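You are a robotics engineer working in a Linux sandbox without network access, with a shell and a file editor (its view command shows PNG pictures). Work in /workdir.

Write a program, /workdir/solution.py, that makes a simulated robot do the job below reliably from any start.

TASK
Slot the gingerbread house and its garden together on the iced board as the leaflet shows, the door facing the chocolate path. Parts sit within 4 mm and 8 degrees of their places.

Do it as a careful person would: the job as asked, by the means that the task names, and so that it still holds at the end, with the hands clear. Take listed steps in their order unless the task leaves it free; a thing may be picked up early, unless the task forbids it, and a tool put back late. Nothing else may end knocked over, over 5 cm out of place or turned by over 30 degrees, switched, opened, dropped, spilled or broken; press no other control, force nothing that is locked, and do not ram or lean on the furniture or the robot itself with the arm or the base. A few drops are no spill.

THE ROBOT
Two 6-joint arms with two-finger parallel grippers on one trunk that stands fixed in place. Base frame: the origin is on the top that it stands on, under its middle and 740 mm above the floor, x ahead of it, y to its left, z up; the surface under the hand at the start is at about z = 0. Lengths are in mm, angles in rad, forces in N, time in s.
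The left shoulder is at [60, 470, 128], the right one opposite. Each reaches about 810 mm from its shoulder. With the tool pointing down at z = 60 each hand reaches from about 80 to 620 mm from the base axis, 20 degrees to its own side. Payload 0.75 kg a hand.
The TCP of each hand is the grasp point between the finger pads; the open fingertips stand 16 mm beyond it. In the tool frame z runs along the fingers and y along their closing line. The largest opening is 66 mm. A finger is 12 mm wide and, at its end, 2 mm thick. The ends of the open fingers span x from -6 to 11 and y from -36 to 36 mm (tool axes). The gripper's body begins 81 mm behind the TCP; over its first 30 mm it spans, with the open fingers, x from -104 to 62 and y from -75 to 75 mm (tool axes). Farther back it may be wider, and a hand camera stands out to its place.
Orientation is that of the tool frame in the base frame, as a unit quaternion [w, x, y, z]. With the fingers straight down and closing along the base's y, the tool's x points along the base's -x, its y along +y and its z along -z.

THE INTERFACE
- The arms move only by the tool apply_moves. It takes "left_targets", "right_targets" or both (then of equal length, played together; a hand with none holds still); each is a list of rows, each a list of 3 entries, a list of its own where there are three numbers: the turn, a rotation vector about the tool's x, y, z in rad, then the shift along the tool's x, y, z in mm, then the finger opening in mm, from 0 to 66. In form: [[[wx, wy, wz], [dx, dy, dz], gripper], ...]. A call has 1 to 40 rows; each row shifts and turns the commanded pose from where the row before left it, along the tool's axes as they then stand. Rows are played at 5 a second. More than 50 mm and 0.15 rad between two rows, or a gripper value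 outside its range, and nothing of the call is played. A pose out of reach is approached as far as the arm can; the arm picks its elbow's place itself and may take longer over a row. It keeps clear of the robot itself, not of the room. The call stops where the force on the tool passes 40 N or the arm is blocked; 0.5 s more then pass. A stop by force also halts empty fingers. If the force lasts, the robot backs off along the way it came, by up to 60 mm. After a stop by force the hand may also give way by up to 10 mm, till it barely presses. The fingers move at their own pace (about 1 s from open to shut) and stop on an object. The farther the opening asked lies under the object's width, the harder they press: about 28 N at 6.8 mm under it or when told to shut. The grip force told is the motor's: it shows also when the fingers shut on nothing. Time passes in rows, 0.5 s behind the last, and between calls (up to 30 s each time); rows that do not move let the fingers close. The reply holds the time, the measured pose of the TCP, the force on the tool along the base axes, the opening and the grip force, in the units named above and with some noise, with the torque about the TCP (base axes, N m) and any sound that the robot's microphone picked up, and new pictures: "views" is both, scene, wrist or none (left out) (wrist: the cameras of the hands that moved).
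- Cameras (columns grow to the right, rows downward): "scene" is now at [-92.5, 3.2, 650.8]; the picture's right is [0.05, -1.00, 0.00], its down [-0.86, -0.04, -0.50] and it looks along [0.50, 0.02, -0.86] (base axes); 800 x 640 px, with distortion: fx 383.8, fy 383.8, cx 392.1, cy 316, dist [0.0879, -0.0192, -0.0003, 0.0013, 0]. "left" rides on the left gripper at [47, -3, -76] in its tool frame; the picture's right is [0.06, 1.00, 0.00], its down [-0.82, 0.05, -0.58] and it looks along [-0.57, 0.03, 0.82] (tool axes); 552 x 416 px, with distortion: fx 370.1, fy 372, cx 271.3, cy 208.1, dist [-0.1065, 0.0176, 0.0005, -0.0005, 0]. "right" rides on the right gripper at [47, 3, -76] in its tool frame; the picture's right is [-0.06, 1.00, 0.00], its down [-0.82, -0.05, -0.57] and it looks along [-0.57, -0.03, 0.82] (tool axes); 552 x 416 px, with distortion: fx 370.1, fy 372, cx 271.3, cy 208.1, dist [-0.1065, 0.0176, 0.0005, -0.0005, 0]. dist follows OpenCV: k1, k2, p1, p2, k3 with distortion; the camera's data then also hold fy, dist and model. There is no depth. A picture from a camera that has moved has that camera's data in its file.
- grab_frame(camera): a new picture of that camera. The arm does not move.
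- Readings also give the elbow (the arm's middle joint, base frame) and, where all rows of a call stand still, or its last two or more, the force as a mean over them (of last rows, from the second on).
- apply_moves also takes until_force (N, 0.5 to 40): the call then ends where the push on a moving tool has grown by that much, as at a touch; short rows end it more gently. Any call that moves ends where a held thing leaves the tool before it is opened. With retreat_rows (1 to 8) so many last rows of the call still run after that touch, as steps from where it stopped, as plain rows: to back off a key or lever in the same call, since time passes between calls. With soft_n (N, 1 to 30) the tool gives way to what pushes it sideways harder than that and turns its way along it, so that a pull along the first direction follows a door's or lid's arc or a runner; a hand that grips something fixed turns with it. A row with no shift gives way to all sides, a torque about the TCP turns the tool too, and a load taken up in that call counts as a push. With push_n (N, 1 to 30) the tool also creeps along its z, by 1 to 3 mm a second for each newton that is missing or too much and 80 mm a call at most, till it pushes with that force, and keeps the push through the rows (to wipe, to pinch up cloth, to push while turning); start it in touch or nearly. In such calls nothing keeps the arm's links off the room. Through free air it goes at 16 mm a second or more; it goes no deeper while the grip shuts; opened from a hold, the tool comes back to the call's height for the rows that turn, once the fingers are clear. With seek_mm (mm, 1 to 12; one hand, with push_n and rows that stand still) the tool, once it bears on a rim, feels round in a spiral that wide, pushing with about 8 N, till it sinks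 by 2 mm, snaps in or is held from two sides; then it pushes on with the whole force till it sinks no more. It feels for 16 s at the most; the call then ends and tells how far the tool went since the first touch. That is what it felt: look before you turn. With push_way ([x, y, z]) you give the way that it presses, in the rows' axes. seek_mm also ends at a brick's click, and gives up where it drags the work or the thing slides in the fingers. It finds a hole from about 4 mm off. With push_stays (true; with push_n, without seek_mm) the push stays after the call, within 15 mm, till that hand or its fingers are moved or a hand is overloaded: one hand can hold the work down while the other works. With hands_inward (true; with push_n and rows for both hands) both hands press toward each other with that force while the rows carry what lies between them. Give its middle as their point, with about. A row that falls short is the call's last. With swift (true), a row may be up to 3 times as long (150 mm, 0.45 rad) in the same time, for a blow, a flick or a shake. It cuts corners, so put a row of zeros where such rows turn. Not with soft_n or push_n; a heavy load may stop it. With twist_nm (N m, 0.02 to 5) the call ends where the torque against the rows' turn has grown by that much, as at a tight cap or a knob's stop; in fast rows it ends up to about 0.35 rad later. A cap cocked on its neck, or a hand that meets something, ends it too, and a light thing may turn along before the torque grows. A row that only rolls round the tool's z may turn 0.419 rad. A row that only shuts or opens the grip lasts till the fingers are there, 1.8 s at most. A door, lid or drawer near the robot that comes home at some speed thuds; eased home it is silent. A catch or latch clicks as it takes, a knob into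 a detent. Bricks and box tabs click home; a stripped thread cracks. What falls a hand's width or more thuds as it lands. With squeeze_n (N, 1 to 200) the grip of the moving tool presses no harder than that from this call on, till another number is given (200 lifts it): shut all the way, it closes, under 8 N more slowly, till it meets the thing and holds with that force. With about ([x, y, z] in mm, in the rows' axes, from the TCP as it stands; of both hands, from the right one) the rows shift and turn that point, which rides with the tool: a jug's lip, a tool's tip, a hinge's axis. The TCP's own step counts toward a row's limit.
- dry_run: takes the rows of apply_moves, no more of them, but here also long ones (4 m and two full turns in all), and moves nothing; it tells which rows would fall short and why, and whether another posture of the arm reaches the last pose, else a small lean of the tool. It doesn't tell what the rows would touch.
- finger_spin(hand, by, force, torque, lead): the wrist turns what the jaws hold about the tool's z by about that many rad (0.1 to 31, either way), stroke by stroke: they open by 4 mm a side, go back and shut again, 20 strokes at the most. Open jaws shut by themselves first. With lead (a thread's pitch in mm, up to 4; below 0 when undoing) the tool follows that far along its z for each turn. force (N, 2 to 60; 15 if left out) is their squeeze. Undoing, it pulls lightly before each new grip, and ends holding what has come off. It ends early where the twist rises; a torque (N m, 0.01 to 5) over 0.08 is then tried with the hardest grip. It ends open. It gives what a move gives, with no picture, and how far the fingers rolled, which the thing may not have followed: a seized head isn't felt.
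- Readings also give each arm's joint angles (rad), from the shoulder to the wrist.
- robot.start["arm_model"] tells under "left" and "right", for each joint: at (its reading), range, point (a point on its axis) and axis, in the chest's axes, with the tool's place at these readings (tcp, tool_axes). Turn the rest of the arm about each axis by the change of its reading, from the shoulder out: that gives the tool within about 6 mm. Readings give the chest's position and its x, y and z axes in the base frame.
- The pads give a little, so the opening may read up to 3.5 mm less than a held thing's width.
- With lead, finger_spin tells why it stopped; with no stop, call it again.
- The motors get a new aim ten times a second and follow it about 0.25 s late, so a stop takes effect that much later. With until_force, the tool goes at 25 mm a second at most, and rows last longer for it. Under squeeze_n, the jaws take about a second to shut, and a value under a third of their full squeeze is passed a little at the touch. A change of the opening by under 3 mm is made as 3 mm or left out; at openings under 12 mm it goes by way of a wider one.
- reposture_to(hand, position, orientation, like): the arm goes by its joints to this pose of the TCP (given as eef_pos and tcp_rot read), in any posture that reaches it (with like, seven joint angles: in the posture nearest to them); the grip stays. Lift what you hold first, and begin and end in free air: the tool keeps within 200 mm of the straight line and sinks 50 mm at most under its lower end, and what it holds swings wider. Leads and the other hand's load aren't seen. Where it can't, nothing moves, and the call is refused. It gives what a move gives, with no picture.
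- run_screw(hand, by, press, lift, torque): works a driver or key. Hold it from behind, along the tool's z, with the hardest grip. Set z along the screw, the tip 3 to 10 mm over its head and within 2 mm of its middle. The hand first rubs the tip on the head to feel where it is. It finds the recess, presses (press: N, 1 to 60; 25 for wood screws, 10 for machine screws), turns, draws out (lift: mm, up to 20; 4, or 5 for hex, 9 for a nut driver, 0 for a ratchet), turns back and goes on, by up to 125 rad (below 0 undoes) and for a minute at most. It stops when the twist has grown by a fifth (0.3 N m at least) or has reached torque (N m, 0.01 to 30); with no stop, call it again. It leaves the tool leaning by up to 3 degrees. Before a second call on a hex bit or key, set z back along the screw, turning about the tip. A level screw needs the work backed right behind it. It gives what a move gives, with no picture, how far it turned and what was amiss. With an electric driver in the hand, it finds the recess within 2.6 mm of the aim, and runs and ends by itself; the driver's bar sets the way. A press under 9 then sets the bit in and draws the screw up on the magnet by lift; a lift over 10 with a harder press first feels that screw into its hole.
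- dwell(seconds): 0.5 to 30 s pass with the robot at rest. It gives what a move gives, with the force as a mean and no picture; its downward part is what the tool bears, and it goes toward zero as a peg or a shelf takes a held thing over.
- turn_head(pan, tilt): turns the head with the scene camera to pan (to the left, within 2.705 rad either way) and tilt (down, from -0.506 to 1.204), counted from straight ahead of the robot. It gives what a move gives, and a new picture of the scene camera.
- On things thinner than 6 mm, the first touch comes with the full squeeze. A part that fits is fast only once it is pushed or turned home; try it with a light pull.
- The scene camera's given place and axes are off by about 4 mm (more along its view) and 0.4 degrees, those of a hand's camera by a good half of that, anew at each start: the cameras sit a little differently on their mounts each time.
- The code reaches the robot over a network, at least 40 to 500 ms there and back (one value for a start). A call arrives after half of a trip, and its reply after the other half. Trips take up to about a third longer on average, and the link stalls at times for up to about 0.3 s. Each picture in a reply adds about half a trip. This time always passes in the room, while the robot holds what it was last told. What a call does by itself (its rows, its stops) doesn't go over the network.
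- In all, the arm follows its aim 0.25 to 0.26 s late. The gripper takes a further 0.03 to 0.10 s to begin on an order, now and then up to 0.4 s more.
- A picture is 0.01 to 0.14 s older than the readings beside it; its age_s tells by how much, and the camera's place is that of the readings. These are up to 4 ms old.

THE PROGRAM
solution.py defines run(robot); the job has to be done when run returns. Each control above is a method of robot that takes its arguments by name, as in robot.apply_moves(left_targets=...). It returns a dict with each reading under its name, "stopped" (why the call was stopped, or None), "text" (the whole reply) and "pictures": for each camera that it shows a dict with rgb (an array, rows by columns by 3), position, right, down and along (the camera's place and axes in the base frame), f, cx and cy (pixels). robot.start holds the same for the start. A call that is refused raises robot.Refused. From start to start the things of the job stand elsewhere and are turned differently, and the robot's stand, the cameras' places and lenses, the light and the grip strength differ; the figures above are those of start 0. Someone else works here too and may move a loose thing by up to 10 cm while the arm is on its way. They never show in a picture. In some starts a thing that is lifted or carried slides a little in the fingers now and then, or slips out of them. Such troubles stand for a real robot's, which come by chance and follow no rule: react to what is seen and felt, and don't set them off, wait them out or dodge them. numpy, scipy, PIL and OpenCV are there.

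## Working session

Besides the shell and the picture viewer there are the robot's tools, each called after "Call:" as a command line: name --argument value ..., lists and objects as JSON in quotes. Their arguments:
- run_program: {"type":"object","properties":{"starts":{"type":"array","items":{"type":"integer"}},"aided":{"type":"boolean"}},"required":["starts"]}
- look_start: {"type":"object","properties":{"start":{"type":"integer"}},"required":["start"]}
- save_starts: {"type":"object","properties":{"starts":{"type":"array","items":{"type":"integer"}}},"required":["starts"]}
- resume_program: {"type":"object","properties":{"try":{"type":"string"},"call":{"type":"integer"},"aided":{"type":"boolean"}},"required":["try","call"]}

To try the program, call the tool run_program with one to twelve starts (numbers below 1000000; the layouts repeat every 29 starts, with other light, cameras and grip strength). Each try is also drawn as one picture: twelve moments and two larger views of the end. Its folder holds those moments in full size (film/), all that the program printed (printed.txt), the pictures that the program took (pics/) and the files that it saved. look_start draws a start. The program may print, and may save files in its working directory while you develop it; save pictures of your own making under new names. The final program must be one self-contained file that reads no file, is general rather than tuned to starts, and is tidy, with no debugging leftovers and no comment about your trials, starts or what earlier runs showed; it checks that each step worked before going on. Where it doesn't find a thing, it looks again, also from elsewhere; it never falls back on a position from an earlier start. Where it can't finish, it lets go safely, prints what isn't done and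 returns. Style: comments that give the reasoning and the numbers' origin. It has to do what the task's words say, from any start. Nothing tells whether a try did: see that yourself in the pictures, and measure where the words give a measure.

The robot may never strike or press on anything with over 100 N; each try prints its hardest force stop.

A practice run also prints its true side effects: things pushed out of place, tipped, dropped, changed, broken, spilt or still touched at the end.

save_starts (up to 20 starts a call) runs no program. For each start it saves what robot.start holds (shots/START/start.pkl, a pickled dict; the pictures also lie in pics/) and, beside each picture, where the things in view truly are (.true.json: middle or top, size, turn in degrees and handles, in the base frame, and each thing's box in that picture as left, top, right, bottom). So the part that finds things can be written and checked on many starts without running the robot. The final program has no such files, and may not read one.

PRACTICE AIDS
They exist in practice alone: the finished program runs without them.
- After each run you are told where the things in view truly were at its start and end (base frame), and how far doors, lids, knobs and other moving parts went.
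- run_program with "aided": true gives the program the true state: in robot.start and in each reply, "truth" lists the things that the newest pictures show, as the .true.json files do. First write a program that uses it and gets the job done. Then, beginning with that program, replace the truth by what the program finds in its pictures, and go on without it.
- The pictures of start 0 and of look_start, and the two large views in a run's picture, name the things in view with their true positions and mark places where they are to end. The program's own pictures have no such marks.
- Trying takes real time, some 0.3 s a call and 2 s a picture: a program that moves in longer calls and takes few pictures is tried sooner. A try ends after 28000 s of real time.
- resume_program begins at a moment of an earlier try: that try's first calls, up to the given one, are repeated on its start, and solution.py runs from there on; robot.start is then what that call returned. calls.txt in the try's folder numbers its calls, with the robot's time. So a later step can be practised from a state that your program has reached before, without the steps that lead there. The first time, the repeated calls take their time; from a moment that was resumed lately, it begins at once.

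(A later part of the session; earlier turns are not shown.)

```bash
cd /workdir; P='DROP|Trying|!!|HARD|LAY|DRAG|END|TRUE|finished|Error|File|Giving|find |slide' W=330 ./sm 103 | sed 's/  */ /g' | grep -v "on purpose"
```

```text
== runs/103_start16
 41 157 153s find roof panel 0.81 [ 209.5 -322.9 31.1] est-true [-5.5 2.1 -0.9] tilt 1/0 yaw -0/0 31s
 41 157 170s find chimney 0.25 [ 236.5 -289.5 46.2] est-true [ 41.5 -94.5 5.2] tilt 151/0 yaw -37/-90 17s
 41 157 174s find lollipop 0.37 [ 231.9 -334.5 36.1] est-true [-212.1 11.5 31.1] tilt 108/90 yaw 89/-58 4s
 45 185 215s find roof panel 0.80 [ 329.1 -322.8 30.4] est-true [-5.9 2.2 -1.6] tilt 0/0 yaw 0/0 30s
 45 185 235s find chimney 0.26 [ 309.8 -341.1 41.2] est-true [ 114.8 -146.1 0.2] tilt 83/0 yaw -90/-90 20s
 45 185 242s find lollipop 0.42 [ 334.7 -300.3 30.7] est-true [-109.3 45.7 25.7] tilt 76/90 yaw 151/-58 8s
 49 213 274s find chimney 0.21 [ 226.2 -139.1 32.4] est-true [31.2 55.9 -8.6] tilt 68/0 yaw 132/-90 20s
 49 213 282s find lollipop 0.75 [ 217.7 -113.7 30.3] est-true [-5.3 2.3 -0.7] tilt 91/90 yaw 138/-43 8s
 53 234 313s find chimney 0.18 [ 475.3 -318.9 12.7] est-true [ 280.3 -123.9 -28.3] tilt 96/0 yaw -34/-90 21s
 53 234 319s find lollipop 0.73 [ 439.8 -343.2 2.5] est-true [-4.2 2.8 -2.5] tilt 92/90 yaw 122/-58 5s
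 57 255 345s find chimney 0.71 [ 189.3 -192.7 40.8] est-true [-5.7 2.3 -0.2] tilt 1/0 yaw -90/-90 15s
 83 313 415s slide left 37 in 17, short 2.5, aside 0.5 f [-2.0, 7.0, 4.9]
 520 988 835s DROP roof panel [-50.9 19.5 68.5]
 546 1037 867s find roof panel 0.71 [ 291.5 -311.7 35.8] est-true [-7.5 3.3 -1.2] tilt 5/5 yaw 10/11 7s
 956 1661 1282s DROP tree [ 7.6 -35.9 72. ]
 960 1666 1284s HARD left 0.0 20.5
 982 1709 1307s find tree 0.00 [363.4 236.9 141.5] est-true [ -4.6 -30.1 75.5] tilt 1/0 yaw -90/-85 0s
 986 1724 1317s find tree 0.56 [362.8 270. 66.6] est-true [-5.2 3. 0.6] tilt 1/0 yaw 96/-85 2s
 988 1730 1324s find tree 0.66 [363. 270. 65.6] est-true [-5. 3. -0.4] tilt 0/0 yaw -84/-85 3s
1358 2298 1645s DROP snowman [-21.8 -36. 56.8]
1362 2303 1648s HARD left 0.0 20.5
1384 2341 1668s find snowman 0.67 [193.5 257.6 62.7] est-true [-5.5 2.6 -1.3] tilt 0/0 yaw 76/-103 2s
1386 2349 1676s find snowman 0.68 [193.5 257.4 63. ] est-true [-5.5 2.4 -1. ] tilt 0/0 yaw 77/-103 4s
1476 2511 1789s slide left 36 in 10, short 4.2, aside 0.4 f [8.5, -10.4, 5.5]
1612 2756 1949s slide left 73 in 13, short 5.3, aside 2.6 f [4.8, 5.1, 18.3]
END wall 1.4 0.6; END wall 1.4 0.4; END window gable 1.1 0.7; END door gable 1.2 1.0; END roof panel 1.2 0.7; END roof panel 1.9 0.8; END chimney 1.5 2.0; END tree 0.3 0.5; END tree 0.5 1.0; END man 0.9 0.3; END snowman 1.1 0.6; END lollipop 1.0 1.6; END lollipop 1.0 1.6; END fence None; END fence None; 
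TRUE wall 0.0; wall 1.0; wind 0.5; door 1.1; roof 0.4; roof [0.7 2. 0.3]; chim 1.2; tree 0.5; tree 0.5; man 0.6; snow 0.5; loll 0.5; loll 0.5; fenc [330. 140. -6.]; fenc [134. 140. -6.]; 
1807 3184 2210s finished
== runs/103_start18
 42 146 142s find roof panel 0.78 [ 267.9 -325.4 30.5] est-true [ 2.9 -0.4 -1.5] tilt 1/0 yaw 1/0 28s
 42 146 164s find chimney 0.26 [ 246.5 -352.3 37.9] est-true [ 1.5 -157.3 -3.1] tilt 81/0 yaw -90/-90 23s
 42 146 173s find lollipop 0.42 [ 272.7 -302.9 31.7] est-true [ -37.3 -133.9 -13.3] tilt 78/0 yaw 156/-90 9s
 46 177 213s find roof panel 0.77 [ 387.1 -323.3 29.1] est-true [ 2.1 1.7 -2.9] tilt 0/0 yaw 1/0 27s
 46 177 235s find chimney 0.29 [ 415.9 -354.4 35.6] est-true [ 170.9 -159.4 -5.4] tilt 47/0 yaw -98/-90 22s
 46 177 248s find lollipop 0.40 [ 393.8 -300.9 33.6] est-true [-67.2 -54.9 28.6] tilt 86/90 yaw 3/164 13s
 50 204 270s find chimney 0.15 [ 328.3 -144.8 34.2] est-true [83.3 50.2 -6.8] tilt 92/0 yaw 86/-90 10s
 50 204 276s find lollipop 0.57 [ 311. -169.7 44.1] est-true [ 1. -0.7 -0.9] tilt 2/0 yaw -84/-90 6s
 52 215 289s find lollipop 0.62 [ 311.1 -169.2 44.4] est-true [ 1.1 -0.2 -0.6] tilt 0/0 yaw -88/-90 7s
 56 231 312s find chimney 0.18 [ 439.9 -252.6 34.1] est-true [194.9 -57.6 -6.9] tilt 88/0 yaw -98/-90 14s
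 56 231 320s find lollipop 0.80 [ 461.8 -243.8 1.8] est-true [ 0.8 2.2 -3.2] tilt 89/90 yaw 165/164 8s
 60 246 344s find chimney 0.73 [ 247. -195.4 40.6] est-true [ 2. -0.4 -0.4] tilt 1/0 yaw 91/-90 15s
 437 726 688s DROP roof panel [ 1.5 -0.5 66.8]
 462 768 717s find roof panel 0.75 [ 382.3 -323.4 29. ] est-true [ 0.3 2.6 -3. ] tilt 1/0 yaw 2/1 7s
 852 1260 1043s DROP snowman [ 5. -2.6 85.9]
 856 1264 1045s HARD left 0.0 23.8
 879 1303 1067s find snowman 0.21 [262. 405.7 33.8] est-true [ 54. 122.7 15.8] tilt 89/108 yaw 175/-93 2s
 883 1316 1076s find snowman 0.70 [205.1 281.2 17.8] est-true [-2.9 -1.8 -0.2] tilt 107/108 yaw -92/-93 2s
 885 1323 1082s find snowman 0.69 [205.1 281. 17.9] est-true [-2.9 -2. -0.1] tilt 107/108 yaw 88/-93 3s
1009 1492 1220s slide right 66 in 12, short 2.9, aside 1.7 f [5.2, -1.0, 9.4]
1219 1772 1430s DROP lollipop [-2.4 60.6 42.8]
1246 1810 1454s find lollipop 0.56 [296.5 -91.2 45.3] est-true [-8.5 14.8 8.3] tilt 57/0 yaw 123/-58 2s
1248 1816 1459s find lollipop 0.53 [293.2 -94.6 46.1] est-true [-11.8 11.4 9.1] tilt 55/0 yaw 133/-58 2s
1426 2077 1609s slide right 23 in 7, short 8.5, aside 2.3 f [7.7, 12.0, 2.3]
1444 2111 1639s !! right None ['right hand out of reach, approached as far as the arm can: row 1 (row 1: the arm would meet the other arm; short by 4.0 mm and 0.017 rad)'] [-1.7, -9.3, -1.6]
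1450 2116 1643s !! right None ['right hand out of reach, approached as far as the arm can: row 1 (row 1: the arm would meet the other arm; short by 12.0 mm and 0.017 rad)'] [-0.9, -6.5, -4.9]
Trying again: the right arm stopped: out of reach.
END wall 0.6 0.6; END wall 1.4 0.3; END window gable 1.6 0.6; END door gable 1.9 0.6; END roof panel 0.6 0.4; END roof panel 0.8 0.4; END chimney 2.1 0.6; END tree 0.6 0.4; END tree 0.6 0.4; END snowman 0.8 1.1; END man 0.6 0.3; END lollipop 0.7 3.2; END lollipop 0.6 2.4; END fence None; END fence None; 
TRUE wall 0.5; wall 0.7; wind 0.9; door 0.6; roof 0.4; roof 0.7; chim 1.6; tree 1.1; tree 0.7; snow 0.9; man 0.8; loll 1.4; loll 0.5; fenc [ 66.3 -107.5 -6. ]; fenc [ 262.3 -107.5 -6. ]; 
1615 2478 1892s finished
== runs/103_start19
 41 135 141s find roof panel 0.78 [ 264.9 -324.4 28.9] est-true [-0.1 0.6 -3.1] tilt 1/0 yaw -0/0 32s
 41 135 159s find chimney 0.27 [ 249.1 -343.7 42.6] est-true [ -5.9 -129.7 1.6] tilt 124/0 yaw -91/51 18s
 41 135 165s find lollipop 0.39 [ 271.9 -343.9 31.7] est-true [ -38.1 -121.9 -13.3] tilt 104/0 yaw 164/-90 6s
 45 165 208s find roof panel 0.79 [ 385. -323.9 28.6] est-true [ 0. 1.1 -3.4] tilt 1/0 yaw 0/0 32s
 45 165 230s find chimney 0.25 [ 369.2 -285.1 37.6] est-true [114.2 -71.1 -3.4] tilt 68/0 yaw -168/51 22s
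 45 165 239s find lollipop 0.44 [ 391. -345.4 30.7] est-true [-72. -85.4 25.7] tilt 78/90 yaw -155/-18 9s
 49 196 273s find chimney 0.10 [ 316.1 -204.8 39.5] est-true [61.1 9.2 -1.5] tilt 90/0 yaw 107/51 20s
 49 196 277s find lollipop 0.59 [ 310.4 -221.7 44.5] est-true [ 0.4 0.3 -0.5] tilt 1/0 yaw -93/-90 4s
 51 208 285s find lollipop 0.62 [ 309.9 -221.3 43.5] est-true [-0.1 0.7 -1.5] tilt 2/0 yaw -91/-90 2s
 55 224 315s find chimney 0.17 [ 483.4 -233. 13.2] est-true [228.4 -19. -27.8] tilt 91/0 yaw 91/51 20s
 55 224 319s find lollipop 0.62 [ 462.3 -260.2 6. ] est-true [-0.7 -0.2 1. ] tilt 90/90 yaw 161/-18 5s
 57 237 334s find lollipop 0.67 [ 464. -258.8 1.1] est-true [ 1. 1.2 -3.9] tilt 90/90 yaw 162/-18 9s
 61 254 359s find chimney 0.66 [ 255.2 -214. 39.9] est-true [ 0.2 0. -1.1] tilt 0/0 yaw -129/51 16s
 63 263 371s find chimney 0.67 [ 255.3 -213.8 39.7] est-true [ 0.3 0.2 -1.3] tilt 0/0 yaw -129/51 8s
 554 896 757s DROP roof panel [14.1 17.7 58.1]
 580 940 782s find roof panel 0.77 [ 389.4 -318. 30.3] est-true [-0.6 1. -1.7] tilt 1/0 yaw 1/1 6s
Trying again: the roof panel is not where it was.
 595 984 813s find roof panel 0.78 [ 366.6 -339.1 29. ] est-true [-3.4 0.9 -3. ] tilt 1/0 yaw 0/1 12s
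 844 1304 1059s slide right 42 in 8, short 3.8, aside 0.3 f [-1.4, -0.4, -2.8]
 875 1344 1083s DROP tree [ 13. -35.5 39.3]
 902 1385 1108s find tree 0.60 [421.6 176.4 35.1] est-true [3.6 3.4 3.1] tilt 85/87 yaw -160/-90 3s
 904 1391 1116s find tree 0.62 [418.9 172.9 32.9] est-true [ 0.9 -0.1 0.9] tilt 86/87 yaw -91/-90 5s
1208 1804 1401s slide left 24 in 7, short 5.8, aside 0.4 f [2.6, -2.8, 2.1]
1271 1877 1454s DROP snowman [-16.9 -72.8 37.6]
1299 1928 1482s find snowman 0.09 [316.6 343. 61.7] est-true [ 50.6 181. 28.7] tilt 161/61 yaw 38/-68 1s
1303 1940 1489s find snowman 0.12 [325.1 379.8 37.9] est-true [ 59.1 217.8 4.9] tilt 88/61 yaw -173/-68 1s
1307 1952 1497s find snowman 0.23 [270.3 392.2 34.7] est-true [ 4.3 230.2 1.7] tilt 85/61 yaw 11/-68 2s
1311 1966 1506s find snowman 0.73 [265.8 163. 32.4] est-true [-0.2 1. -0.6] tilt 61/61 yaw -69/-68 2s
1499 2254 1733s slide left 28 in 9, short 11.6, aside 1.6 f [-3.1, 16.7, -0.2]
1554 2346 1805s slide right 41 in 13, short 1.9, aside 0.4 f [-1.0, 0.6, 15.3]
END wall 2.0 0.6; END wall 1.7 0.5; END door gable 1.3 0.6; END window gable 1.3 1.0; END roof panel 0.8 0.1; END roof panel 0.4 0.1; END chimney 0.7 0.3; END tree 0.4 0.5; END tree 0.8 0.6; END man 0.6 0.4; END snowman 0.8 0.2; END lollipop 0.7 0.9; END lollipop 2.7 6.5; END fence None; END fence None; 
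TRUE wall 0.5; wall 1.0; door 0.6; wind 1.2; roof 1.4; roof 1.8; chim 1.2; tree 0.7; tree 0.9; man 1.5; snow 1.5; loll 1.0; loll [ 2.4 -1.5 0.5]; fenc [-43.4 315.7 -6. ]; fenc [-189.5 319.2 -6. ]; 
1758 2718 2012s finished
== runs/103_start20
 41 151 178s find lollipop 0.40 [ 226.3 -343.9 28.6] est-true [-121.7 -231.9 -2.4] tilt 84/90 yaw 30/152 11s
 45 179 219s find roof panel 0.78 [ 328.2 -324.9 30.9] est-true [-6.8 0.1 -1.1] tilt 0/0 yaw 0/0 29s
 45 179 240s find chimney 0.31 [ 355.9 -293.4 38.3] est-true [103.9 -94.4 -2.7] tilt 47/0 yaw 102/-119 21s
 45 179 251s find lollipop 0.40 [ 338.9 -343.6 31.6] est-true [ -68.1 -188.6 26.6] tilt 69/90 yaw -129/38 11s
 49 210 283s find chimney 0.19 [ 348.9 -143. 38.6] est-true [96.9 56. -2.4] tilt 93/0 yaw -3/-119 19s
 49 210 291s find lollipop 0.81 [ 340.9 -111.6 29.9] est-true [-7.1 0.4 -1.1] tilt 90/90 yaw 151/152 7s
 53 229 317s find chimney 0.18 [ 437.6 -138.5 23.4] est-true [185.6 60.5 -17.6] tilt 80/0 yaw -68/-119 17s
 53 229 325s find lollipop 0.82 [ 400.6 -154.2 3.1] est-true [-6.4 0.8 -1.9] tilt 90/90 yaw 38/38 8s
 57 249 350s find chimney 0.71 [ 246. -198.6 40.9] est-true [-6. 0.4 -0.1] tilt 1/0 yaw -118/-119 15s
 227 534 557s slide right 48 in 11, short 3.7, aside 1.5 f [-4.6, -4.0, -0.5]
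 251 581 595s slide right 66 in 13, short 1.6, aside 1.1 f [2.7, 1.6, 10.6]
 748 1309 1066s DROP roof panel [ 3.8 4.6 55.2]
 752 1315 1068s HARD right 0.0 25.0
 774 1360 1098s find roof panel 0.61 [ 323.6 -324.9 31. ] est-true [-8.4 0.1 -1. ] tilt 0/0 yaw -1/-1 7s
 776 1370 1107s find roof panel 0.57 [ 323. -324.7 31.2] est-true [-9. 0.3 -0.8] tilt 0/0 yaw -1/-1 5s
 869 1503 1205s DROP chimney [ 6.5 26.4 44.2]
 894 1549 1233s find chimney 0.16 [284.5 384.6 35.6] est-true [ 31.5 575.6 -5.4] tilt 96/0 yaw 94/-115 5s
 898 1565 1247s find chimney 0.14 [186.4 407.5 43.9] est-true [-66.6 598.5 2.9] tilt 158/0 yaw -86/-115 5s
 902 1582 1262s find chimney 0.16 [335.9 381.6 36.6] est-true [ 82.9 572.6 -4.4] tilt 92/0 yaw 94/-115 5s
 910 1602 1277s find chimney 0.13 [325.5 -99.5 55. ] est-true [72.5 91.5 14. ] tilt 138/0 yaw 166/-115 5s
 915 1626 1293s find chimney 0.13 [374.9 173.1 53.4] est-true [121.9 364.1 12.4] tilt 157/0 yaw -2/-115 5s
 919 1638 1304s find chimney 0.13 [352.7 112.1 45.8] est-true [ 99.7 303.1 4.8] tilt 68/0 yaw 93/-115 4s
 924 1660 1319s find chimney 0.17 [ 343.3 -108.7 40.7] est-true [90.3 82.3 -0.3] tilt 25/0 yaw -1/-115 5s
 928 1674 1333s find chimney 0.11 [ 436.2 -105.1 23. ] est-true [183.2 85.9 -18. ] tilt 90/0 yaw -77/-115 6s
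 932 1694 1347s find chimney 0.64 [ 245.6 -189. 40.3] est-true [-7.4 2. -0.7] tilt 1/0 yaw 65/-115 5s
 934 1702 1354s find chimney 0.68 [ 245.3 -189.6 40.3] est-true [-7.7 1.4 -0.7] tilt 0/0 yaw 65/-115 3s
1111 1975 1534s DROP tree [-48.7 -56.6 76. ]
1137 2019 1555s find tree 0.13 [308.6 287.3 54.5] est-true [-13.4 34.3 -11.5] tilt 8/0 yaw -98/-94 0s
1141 2029 1561s find tree 0.15 [308.9 287.1 54.3] est-true [-13.1 34.1 -11.7] tilt 7/0 yaw -98/-94 0s
1145 2040 1567s find tree 0.00 [308.9 287.1 54.3] est-true [-13.1 34.1 -11.7] tilt 7/0 yaw -98/-94 0s
1149 2052 1575s find tree 0.67 [315.3 252.8 67.1] est-true [-6.7 -0.2 1.1] tilt 1/0 yaw 85/-94 2s
1151 2059 1580s find tree 0.66 [316. 253.8 65.5] est-true [-6. 0.8 -0.5] tilt 0/0 yaw -93/-94 2s
1447 2505 1873s slide left 47 in 10, short 6.1, aside 0.9 f [2.3, 1.4, 7.1]
1512 2615 1954s slide left 30 in 10, short 3.2, aside 0.4 f [-2.0, 11.1, 14.8]
END wall 1.0 0.6; END wall 1.9 0.6; END window gable 1.2 0.7; END door gable 1.4 1.0; END roof panel 1.2 0.4; END roof panel 0.9 0.7; END chimney 0.7 1.4; END tree 0.4 0.6; END tree 1.0 1.1; END man 0.9 0.2; END snowman 0.9 0.3; END lollipop 3.2 6.0; END lollipop 0.8 3.5; END fence None; END fence None; 
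TRUE wall 0.0; wall 1.0; wind 1.5; door 1.1; roof 0.8; roof 0.4; chim 0.6; tree 0.5; tree 1.1; man 0.6; snow 0.5; loll [ 3. -1. 0.5]; loll 0.5; fenc [330. 140. -6.]; fenc [134. 140. -6.]; 
1847 3270 2337s finished
== runs/103_start30
1579 2586 1862s find man 0.28 [309.7 198.5 48.5] est-true [-6.3 -0.5 7.5] tilt 83/52 yaw 96/-91 3s
1584 2605 1870s find man 0.00 [309.7 198.5 48.5] est-true [-6.3 -0.5 7.5] tilt 83/52 yaw 96/-91 1s
1588 2617 1877s find man 0.21 [ 544.3 -209.4 40.3] est-true [ 228.3 -408.4 -0.7] tilt 165/52 yaw -82/-91 1s
1593 2637 1886s find man 0.31 [313. 221.6 28.3] est-true [ -3. 22.6 -12.7] tilt 89/52 yaw -145/-91 2s
1597 2646 1891s find man 0.00 [313. 221.6 28.3] est-true [ -3. 22.6 -12.7] tilt 89/52 yaw -145/-91 0s
1601 2660 1897s find man 0.00 [313. 221.6 28.3] est-true [ -3. 22.6 -12.7] tilt 89/52 yaw -145/-91 0s
1605 2668 1902s find man 0.26 [314.5 231.2 30.8] est-true [ -1.5 32.2 -10.2] tilt 90/52 yaw 23/-91 1s
1609 2677 1908s find man 0.15 [277.8 239.1 59.1] est-true [-38.2 40.1 18.1] tilt 173/52 yaw -168/-91 1s
Trying again: no man can be brought to its place.
1616 2697 1925s find man 0.33 [309.6 199.2 54. ] est-true [-6.4 0.2 13. ] tilt 87/52 yaw -29/-91 5s
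1620 2707 1930s find man 0.00 [309.6 199.2 54. ] est-true [-6.4 0.2 13. ] tilt 87/52 yaw -29/-91 0s
1624 2719 1936s find man 0.00 [309.6 199.2 54. ] est-true [-6.4 0.2 13. ] tilt 87/52 yaw -29/-91 0s
1628 2732 1942s find man 0.18 [275.5 402. 38.8] est-true [-40.5 203. -2.2] tilt 89/52 yaw 1/-91 1s
1632 2740 1951s find man 0.33 [311.7 188.1 45.3] est-true [ -4.3 -10.9 4.3] tilt 85/52 yaw 51/-91 4s
1637 2765 1961s find man 0.00 [311.7 188.1 45.3] est-true [ -4.3 -10.9 4.3] tilt 85/52 yaw 51/-91 0s
1642 2784 1972s find man 0.33 [315.4 202.8 47.9] est-true [-0.6 3.8 6.9] tilt 96/52 yaw -118/-91 2s
1656 2823 1995s find man 0.40 [315.9 203. 48.3] est-true [-0.1 4. 7.3] tilt 102/52 yaw -105/-91 1s
1658 2832 2003s find man 0.33 [317. 202.3 48.2] est-true [1. 3.3 7.2] tilt 103/52 yaw -114/-91 3s
1662 2845 2012s find man 0.51 [311.9 185. 45.9] est-true [ -4.1 -14. 4.9] tilt 93/52 yaw 89/-91 2s
1664 2852 2017s find man 0.38 [311.9 185.4 45.5] est-true [ -4.1 -13.6 4.5] tilt 93/52 yaw 88/-91 2s
1668 2866 2026s find man 0.00 [311.9 185.4 45.5] est-true [ -4.1 -13.6 4.5] tilt 93/52 yaw 88/-91 0s
1673 2888 2036s find man 0.00 [311.9 185.4 45.5] est-true [ -4.1 -13.6 4.5] tilt 93/52 yaw 88/-91 0s
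1677 2898 2042s find man 0.00 [311.9 185.4 45.5] est-true [ -4.1 -13.6 4.5] tilt 93/52 yaw 88/-91 0s
1681 2912 2050s find man 0.00 [311.9 185.4 45.5] est-true [ -4.1 -13.6 4.5] tilt 93/52 yaw 88/-91 0s
1685 2920 2055s find man 0.00 [311.9 185.4 45.5] est-true [ -4.1 -13.6 4.5] tilt 93/52 yaw 88/-91 0s
1690 2933 2063s find man 0.47 [311.3 184.6 45.9] est-true [ -4.7 -14.4 4.9] tilt 94/52 yaw 85/-91 0s
1692 2939 2068s find man 0.35 [311.5 186.8 45.4] est-true [ -4.5 -12.2 4.4] tilt 89/52 yaw 121/-91 2s
Trying again: no man can be brought to its place.
1699 2959 2083s find man 0.31 [311.4 193.5 45.5] est-true [-4.6 -5.5 4.5] tilt 89/52 yaw -81/-91 3s
1703 2978 2091s find man 0.00 [311.4 193.5 45.5] est-true [-4.6 -5.5 4.5] tilt 89/52 yaw -81/-91 0s
1707 2990 2098s find man 0.40 [312. 192.7 46.3] est-true [-4. -6.3 5.3] tilt 92/52 yaw 134/-91 0s
1709 2994 2103s find man 0.33 [312. 218.5 42.5] est-true [-4. 19.5 1.5] tilt 88/52 yaw 38/-91 3s
1713 3007 2109s find man 0.07 [359.6 326.2 60.1] est-true [ 43.6 127.2 19.1] tilt 16/52 yaw -90/-91 1s
1717 3015 2116s find man 0.48 [312.5 199.8 47. ] est-true [-3.5 0.8 6. ] tilt 94/52 yaw 75/-91 2s
1719 3025 2123s find man 0.43 [311.7 196.8 40.9] est-true [-4.3 -2.2 -0.1] tilt 64/52 yaw 86/-91 3s
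1724 3045 2132s find man 0.00 [311.7 196.8 40.9] est-true [-4.3 -2.2 -0.1] tilt 64/52 yaw 86/-91 0s
1729 3064 2143s find man 0.78 [311.9 197.7 40.6] est-true [-4.1 -1.3 -0.4] tilt 52/52 yaw 89/-91 2s
END wall 1.1 0.4; END wall 0.5 0.4; END window gable 2.1 0.7; END door gable 2.7 2.8; END roof panel 1.1 0.8; END roof panel 2.2 0.2; END chimney 2.0 0.7; END tree 0.4 0.6; END tree 2.9 1.7; END man 0.8 0.1; END snowman 1.5 0.7; END lollipop None; END lollipop None; END fence None; END fence None; 
TRUE wall 0.9; wall 0.9; wind 1.1; door 0.5; roof 0.5; roof 0.7; chim [ 0.8 -2. -0.6]; tree 1.0; tree 1.4; man 0.7; snow 1.4; loll [ 83.4 -136.5 -45.5]; loll [ 11.4 -136.5 -45.5]; fenc [334.3 180.3 -6. ]; fenc [138.3 180.3 -6. ]; 
1961 3399 2326s finished
== runs/103_start31
 41 138 132s find roof panel 0.77 [ 273.1 -324.3 31.8] est-true [ 8.1 0.7 -0.2] tilt 1/0 yaw 1/0 25s
 41 138 155s find chimney 0.30 [ 255.6 -288.7 41.2] est-true [ 10.6 -93.7 0.2] tilt 96/0 yaw 79/-90 23s
 41 138 165s find lollipop 0.43 [ 285.6 -301.3 30.8] est-true [-168.4 -134.3 25.8] tilt 82/90 yaw 145/19 10s
 45 165 190s find roof panel 0.82 [ 392.7 -322.7 31.8] est-true [ 7.7 2.3 -0.2] tilt 1/0 yaw 1/0 14s
 45 165 212s find chimney 0.26 [ 375.2 -298.9 36.5] est-true [ 130.2 -103.9 -4.5] tilt 89/0 yaw -94/-90 22s
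 45 165 224s find lollipop 0.40 [ 397. -302.8 30.5] est-true [-87. -97.8 25.5] tilt 84/90 yaw 170/-32 13s
 49 189 254s find chimney 0.22 [ 507.5 -174.2 11.1] est-true [262.5 20.8 -29.9] tilt 89/0 yaw 79/-90 19s
 49 189 258s find lollipop 0.74 [ 490. -201.9 3.7] est-true [ 6. 3.1 -1.3] tilt 90/90 yaw 149/-32 3s
 53 208 285s find chimney 0.67 [ 252.1 -193.9 40.6] est-true [ 7.1 1.1 -0.4] tilt 0/0 yaw 90/-90 18s
 53 208 285s find lollipop 0.00 [ 0. 0. 36.5] est-true [-454. 167. 31.5] tilt 0/90 yaw 0/19 0s
 55 217 296s find chimney 0.69 [ 252. -193.7 40.6] est-true [ 7. 1.3 -0.4] tilt 0/0 yaw 91/-90 5s
 59 229 311s find lollipop 0.84 [ 459.4 -163.9 4.2] est-true [ 5.4 3.1 -0.8] tilt 89/90 yaw 19/19 8s
 81 282 391s slide right 62 in 13, short 2.1, aside 0.9 f [16.6, 7.9, -2.3]
 637 1011 829s DROP roof panel [ 5.4 1.8 70. ]
 641 1016 831s HARD right 0.0 20.0
 662 1049 852s find roof panel 0.77 [ 392.4 -321.1 32.4] est-true [5.4 2.9 0.4] tilt 1/0 yaw 2/2 6s
1521 2227 1573s DROP man [-20.3 -74. 38.2]
1525 2232 1576s HARD left 0.0 20.5
1549 2268 1596s find man 0.73 [318.3 187.4 45.4] est-true [ 4.3 3.4 -0.6] tilt 64/64 yaw 91/-90 2s
END wall 1.9 0.6; END wall 1.1 0.4; END window gable 2.0 0.7; END door gable 0.9 0.4; END roof panel 1.1 1.1; END roof panel 1.5 0.5; END chimney 1.3 0.8; END tree 0.8 1.0; END tree 0.5 0.4; END man 1.3 0.7; END snowman 1.1 0.3; END lollipop None; END lollipop None; END fence None; END fence None; 
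TRUE wall 0.4; wall 0.4; wind 0.6; door 0.5; roof 0.9; roof 0.5; chim 0.7; tree 1.1; tree 1.1; man 1.0; snow 1.3; loll [ 98.4 -131.1 -45.5]; loll [ 26.4 -131.1 -45.5]; fenc [332.7 135.9 -6. ]; fenc [136.7 135.9 -6. ]; 
1906 2771 1871s finished
== runs/103_start35
 41 149 143s find roof panel 0.51 [ 272.5 -379.9 31.7] est-true [ 2.5 4.1 -0.3] tilt 1/0 yaw 11/11 30s
 41 149 161s find chimney 0.24 [ 285.9 -370.8 38.6] est-true [ -0.1 -150.8 -2.4] tilt 92/0 yaw -121/-75 17s
 41 149 166s find lollipop 0.38 [ 273.5 -359.7 30.2] est-true [-21.5 -84.7 -14.8] tilt 83/0 yaw 178/-79 5s
 43 168 190s find roof panel 0.60 [ 272.7 -381.6 28.8] est-true [ 2.7 2.4 -3.2] tilt 0/0 yaw 11/11 17s
 47 190 227s find roof panel 0.76 [ 390.9 -358.8 28.9] est-true [ 2.9 3.2 -3.1] tilt 0/0 yaw 11/11 26s
 47 190 242s find chimney 0.25 [ 371.7 -381.1 43.8] est-true [ 85.7 -161.1 2.8] tilt 86/0 yaw 102/-75 15s
 47 190 244s find lollipop 0.40 [ 399.3 -337.3 27. ] est-true [104.3 -62.3 -18. ] tilt 91/0 yaw 176/-79 2s
 51 217 275s find chimney 0.39 [ 285.7 -201.5 35.5] est-true [-0.3 18.5 -5.5] tilt 33/0 yaw -54/-75 19s
 51 217 280s find lollipop 0.79 [ 245.8 -170.1 2.3] est-true [ 2.8 2.9 -2.7] tilt 89/90 yaw 151/-30 5s
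 55 237 311s find chimney 0.27 [ 301.4 -257.7 46.6] est-true [ 15.4 -37.7 5.6] tilt 141/0 yaw 107/-75 21s
 55 237 315s find lollipop 0.60 [ 296.7 -271. 41.8] est-true [ 1.7 4. -3.2] tilt 2/0 yaw -77/-79 4s
 57 252 329s find lollipop 0.56 [ 297.4 -271.8 43.6] est-true [ 2.4 3.2 -1.4] tilt 1/0 yaw -77/-79 7s
 61 268 353s find chimney 0.68 [ 288.5 -216.9 39.4] est-true [ 2.5 3.1 -1.6] tilt 1/0 yaw -75/-75 15s
 63 277 366s find chimney 0.67 [ 288.5 -217.2 39.6] est-true [ 2.5 2.8 -1.4] tilt 0/0 yaw 105/-75 9s
 81 325 417s slide right 51 in 11, short 1.9, aside 0.4 f [0.0, 2.8, 13.8]
 568 1103 895s DROP roof panel [20.6 0.6 78.5]
 593 1155 926s find roof panel 0.80 [132.8 -53.9 13.5] est-true [ 0.8 2.1 -0.5] tilt 0/0 yaw 3/3 8s
 758 1421 1088s DROP chimney [16.8 62.2 51.1]
 764 1432 1092s HARD right 0.0 19.6
 785 1468 1117s find chimney 0.87 [ 324.9 -171.6 25.7] est-true [1.9 2.4 0.7] tilt 70/69 yaw 41/-139 7s
1260 2275 1613s DROP man [ -3.4 -48.6 36.9]
1288 2329 1641s find man 0.72 [317.6 267. 63.9] est-true [ 0.6 3. -0.1] tilt 0/0 yaw -94/-95 2s
1495 2708 1862s slide right 26 in 10, short 8.1, aside 0.9 f [2.9, 15.5, 0.5]
1581 2860 1983s slide right 23 in 11, short 3.8, aside 1.1 f [5.2, 3.1, 12.1]
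END wall 0.7 0.4; END wall 1.3 0.2; END window gable 1.1 1.2; END door gable 1.1 0.7; END roof panel 2.0 0.2; END roof panel 1.8 0.8; END chimney 1.1 0.9; END tree 1.2 1.3; END tree 0.8 1.5; END man 0.7 0.1; END snowman 1.0 0.6; END lollipop 0.3 1.1; END lollipop 1.1 1.4; END fence None; END fence None; 
TRUE wall 0.0; wall 1.0; wind 0.5; door 1.1; roof 1.3; roof 1.1; chim 1.2; tree 0.5; tree 0.5; man 0.6; snow 0.5; loll 0.5; loll 0.5; fenc [373. 120. -6.]; fenc [177. 120. -6.]; 
1810 3348 2259s finished
== runs/103_start37
 55 216 293s find chimney 0.19 [ 508.8 -207.5 23.9] est-true [236.8 -48.5 -17.1] tilt 66/0 yaw -28/-102 19s
 55 216 297s find lollipop 0.69 [ 495.3 -211.8 3.9] est-true [ 6.3 -2.8 -1.1] tilt 92/90 yaw 143/-38 4s
 57 229 312s find lollipop 0.74 [ 495.5 -211.4 3.5] est-true [ 6.5 -2.4 -1.5] tilt 92/90 yaw 142/-38 10s
 61 240 337s find chimney 0.56 [ 280.3 -162.9 41.3] est-true [ 8.3 -3.9 0.3] tilt 1/0 yaw -102/-102 17s
 63 249 353s find chimney 0.62 [ 280.8 -161. 41.1] est-true [ 8.8 -2. 0.1] tilt 1/0 yaw -102/-102 11s
 542 916 797s slide right 27 in 15, short 7.4, aside 0.4 f [2.2, -1.1, -0.9]
 554 929 813s slide right 11 in 9, short 7.0, aside 0.9 f [-7.1, -11.0, 2.0]
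 630 1018 882s DROP roof panel [10.5 15.4 46.8]
 658 1072 912s find roof panel 0.69 [ 274.8 -323.4 32.4] est-true [ 7.8 -3.4 0.4] tilt 1/0 yaw 2/2 8s
 660 1082 921s find roof panel 0.72 [ 274.8 -323.5 32.2] est-true [ 7.8 -3.5 0.2] tilt 1/0 yaw 2/2 5s
 707 1154 971s slide right 27 in 11, short 8.7, aside 1.1 f [-2.6, 2.6, 6.3]
 762 1216 1021s DROP chimney [ 6. 15.1 67.9]
 790 1262 1049s find chimney 0.62 [ 284.6 -115.2 19.1] est-true [ 7.6 -3.2 0.1] tilt 90/90 yaw -39/86 5s
 792 1271 1056s find chimney 0.64 [ 284.9 -114.7 18. ] est-true [ 7.9 -2.7 -1. ] tilt 89/90 yaw 89/86 3s
 918 1444 1160s DROP tree [ 2.7 -33.1 35.9]
 922 1449 1163s HARD left 0.0 25.8
 945 1484 1184s find tree 0.14 [277.6 385.5 42.6] est-true [-100.4 128.5 -13.4] tilt 91/0 yaw 28/-88 2s
 949 1496 1192s find tree 0.12 [303.9 336.1 56.8] est-true [-74.1 79.1 0.8] tilt 141/0 yaw 87/-88 2s
 953 1508 1200s find tree 0.14 [383.7 323.9 43.1] est-true [ 5.7 66.9 -12.9] tilt 88/0 yaw -8/-88 2s
 957 1522 1210s find tree 0.65 [437.3 232.3 64.7] est-true [ 9.3 -2.7 -1.3] tilt 1/0 yaw -75/-75 2s
 959 1529 1216s find tree 0.68 [437.3 231.2 65.4] est-true [ 9.3 -3.8 -0.6] tilt 1/0 yaw 104/-75 3s
1570 2419 1818s slide right 48 in 11, short 2.8, aside 0.3 f [5.0, 5.7, 16.6]
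1602 2471 1852s slide right 23 in 9, short 7.1, aside 0.4 f [-4.3, -8.4, 16.2]
1609 2482 1865s slide right 7 in 4, short 6.4, aside 0.6 f [-2.3, -5.5, 11.0]
1615 2488 1873s slide right 17 in 3, short 17.0, aside 0.4 f [-1.8, -2.9, -7.8]
1629 2507 1893s slide right 21 in 7, short 7.0, aside 1.1 f [-4.6, -0.9, 6.3]
1635 2516 1902s slide right 6 in 3, short 10.5, aside 0.6 f [-4.8, -6.4, 15.4]
1661 2545 1924s slide right 24 in 7, short 11.6, aside 0.7 f [2.7, 1.8, 9.5]
1667 2551 1929s slide right 13 in 3, short 13.8, aside 0.6 f [1.4, 1.1, -7.4]
1682 2571 1945s slide right 22 in 6, short 11.9, aside 0.8 f [-2.6, 1.7, 9.7]
1688 2581 1953s slide right 12 in 3, short 13.0, aside 0.2 f [2.9, 1.4, -7.7]
1696 2596 1966s slide right 17 in 3, short 16.6, aside 0.4 f [2.9, 2.5, -8.7]
Trying again: the lollipop does not go in.
1755 2719 2070s slide right 25 in 10, short 2.9, aside 0.5 f [4.0, 10.3, 18.6]
END wall 0.7 1.4; END wall 1.3 0.5; END window gable 0.7 0.9; END door gable 1.8 0.2; END roof panel 0.7 0.2; END roof panel 1.4 0.2; END chimney 1.8 0.2; END tree 0.6 0.8; END tree 0.6 0.5; END snowman 0.9 1.3; END man 0.4 0.4; END lollipop 0.7 0.5; END lollipop 2.9 5.6; END fence None; END fence None; 
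TRUE wall 1.0; wall 0.8; wind 1.7; door 1.2; roof 1.2; roof 1.5; chim 1.6; tree [ 1.4 -1.5 0.5]; tree 1.8; snow 1.6; man 0.7; loll 1.3; loll [0.2 2.6 0.5]; fenc [ 11.1 -126.3 -6. ]; fenc [ 207.1 -126.3 -6. ]; 
1875 3017 2244s finished
```

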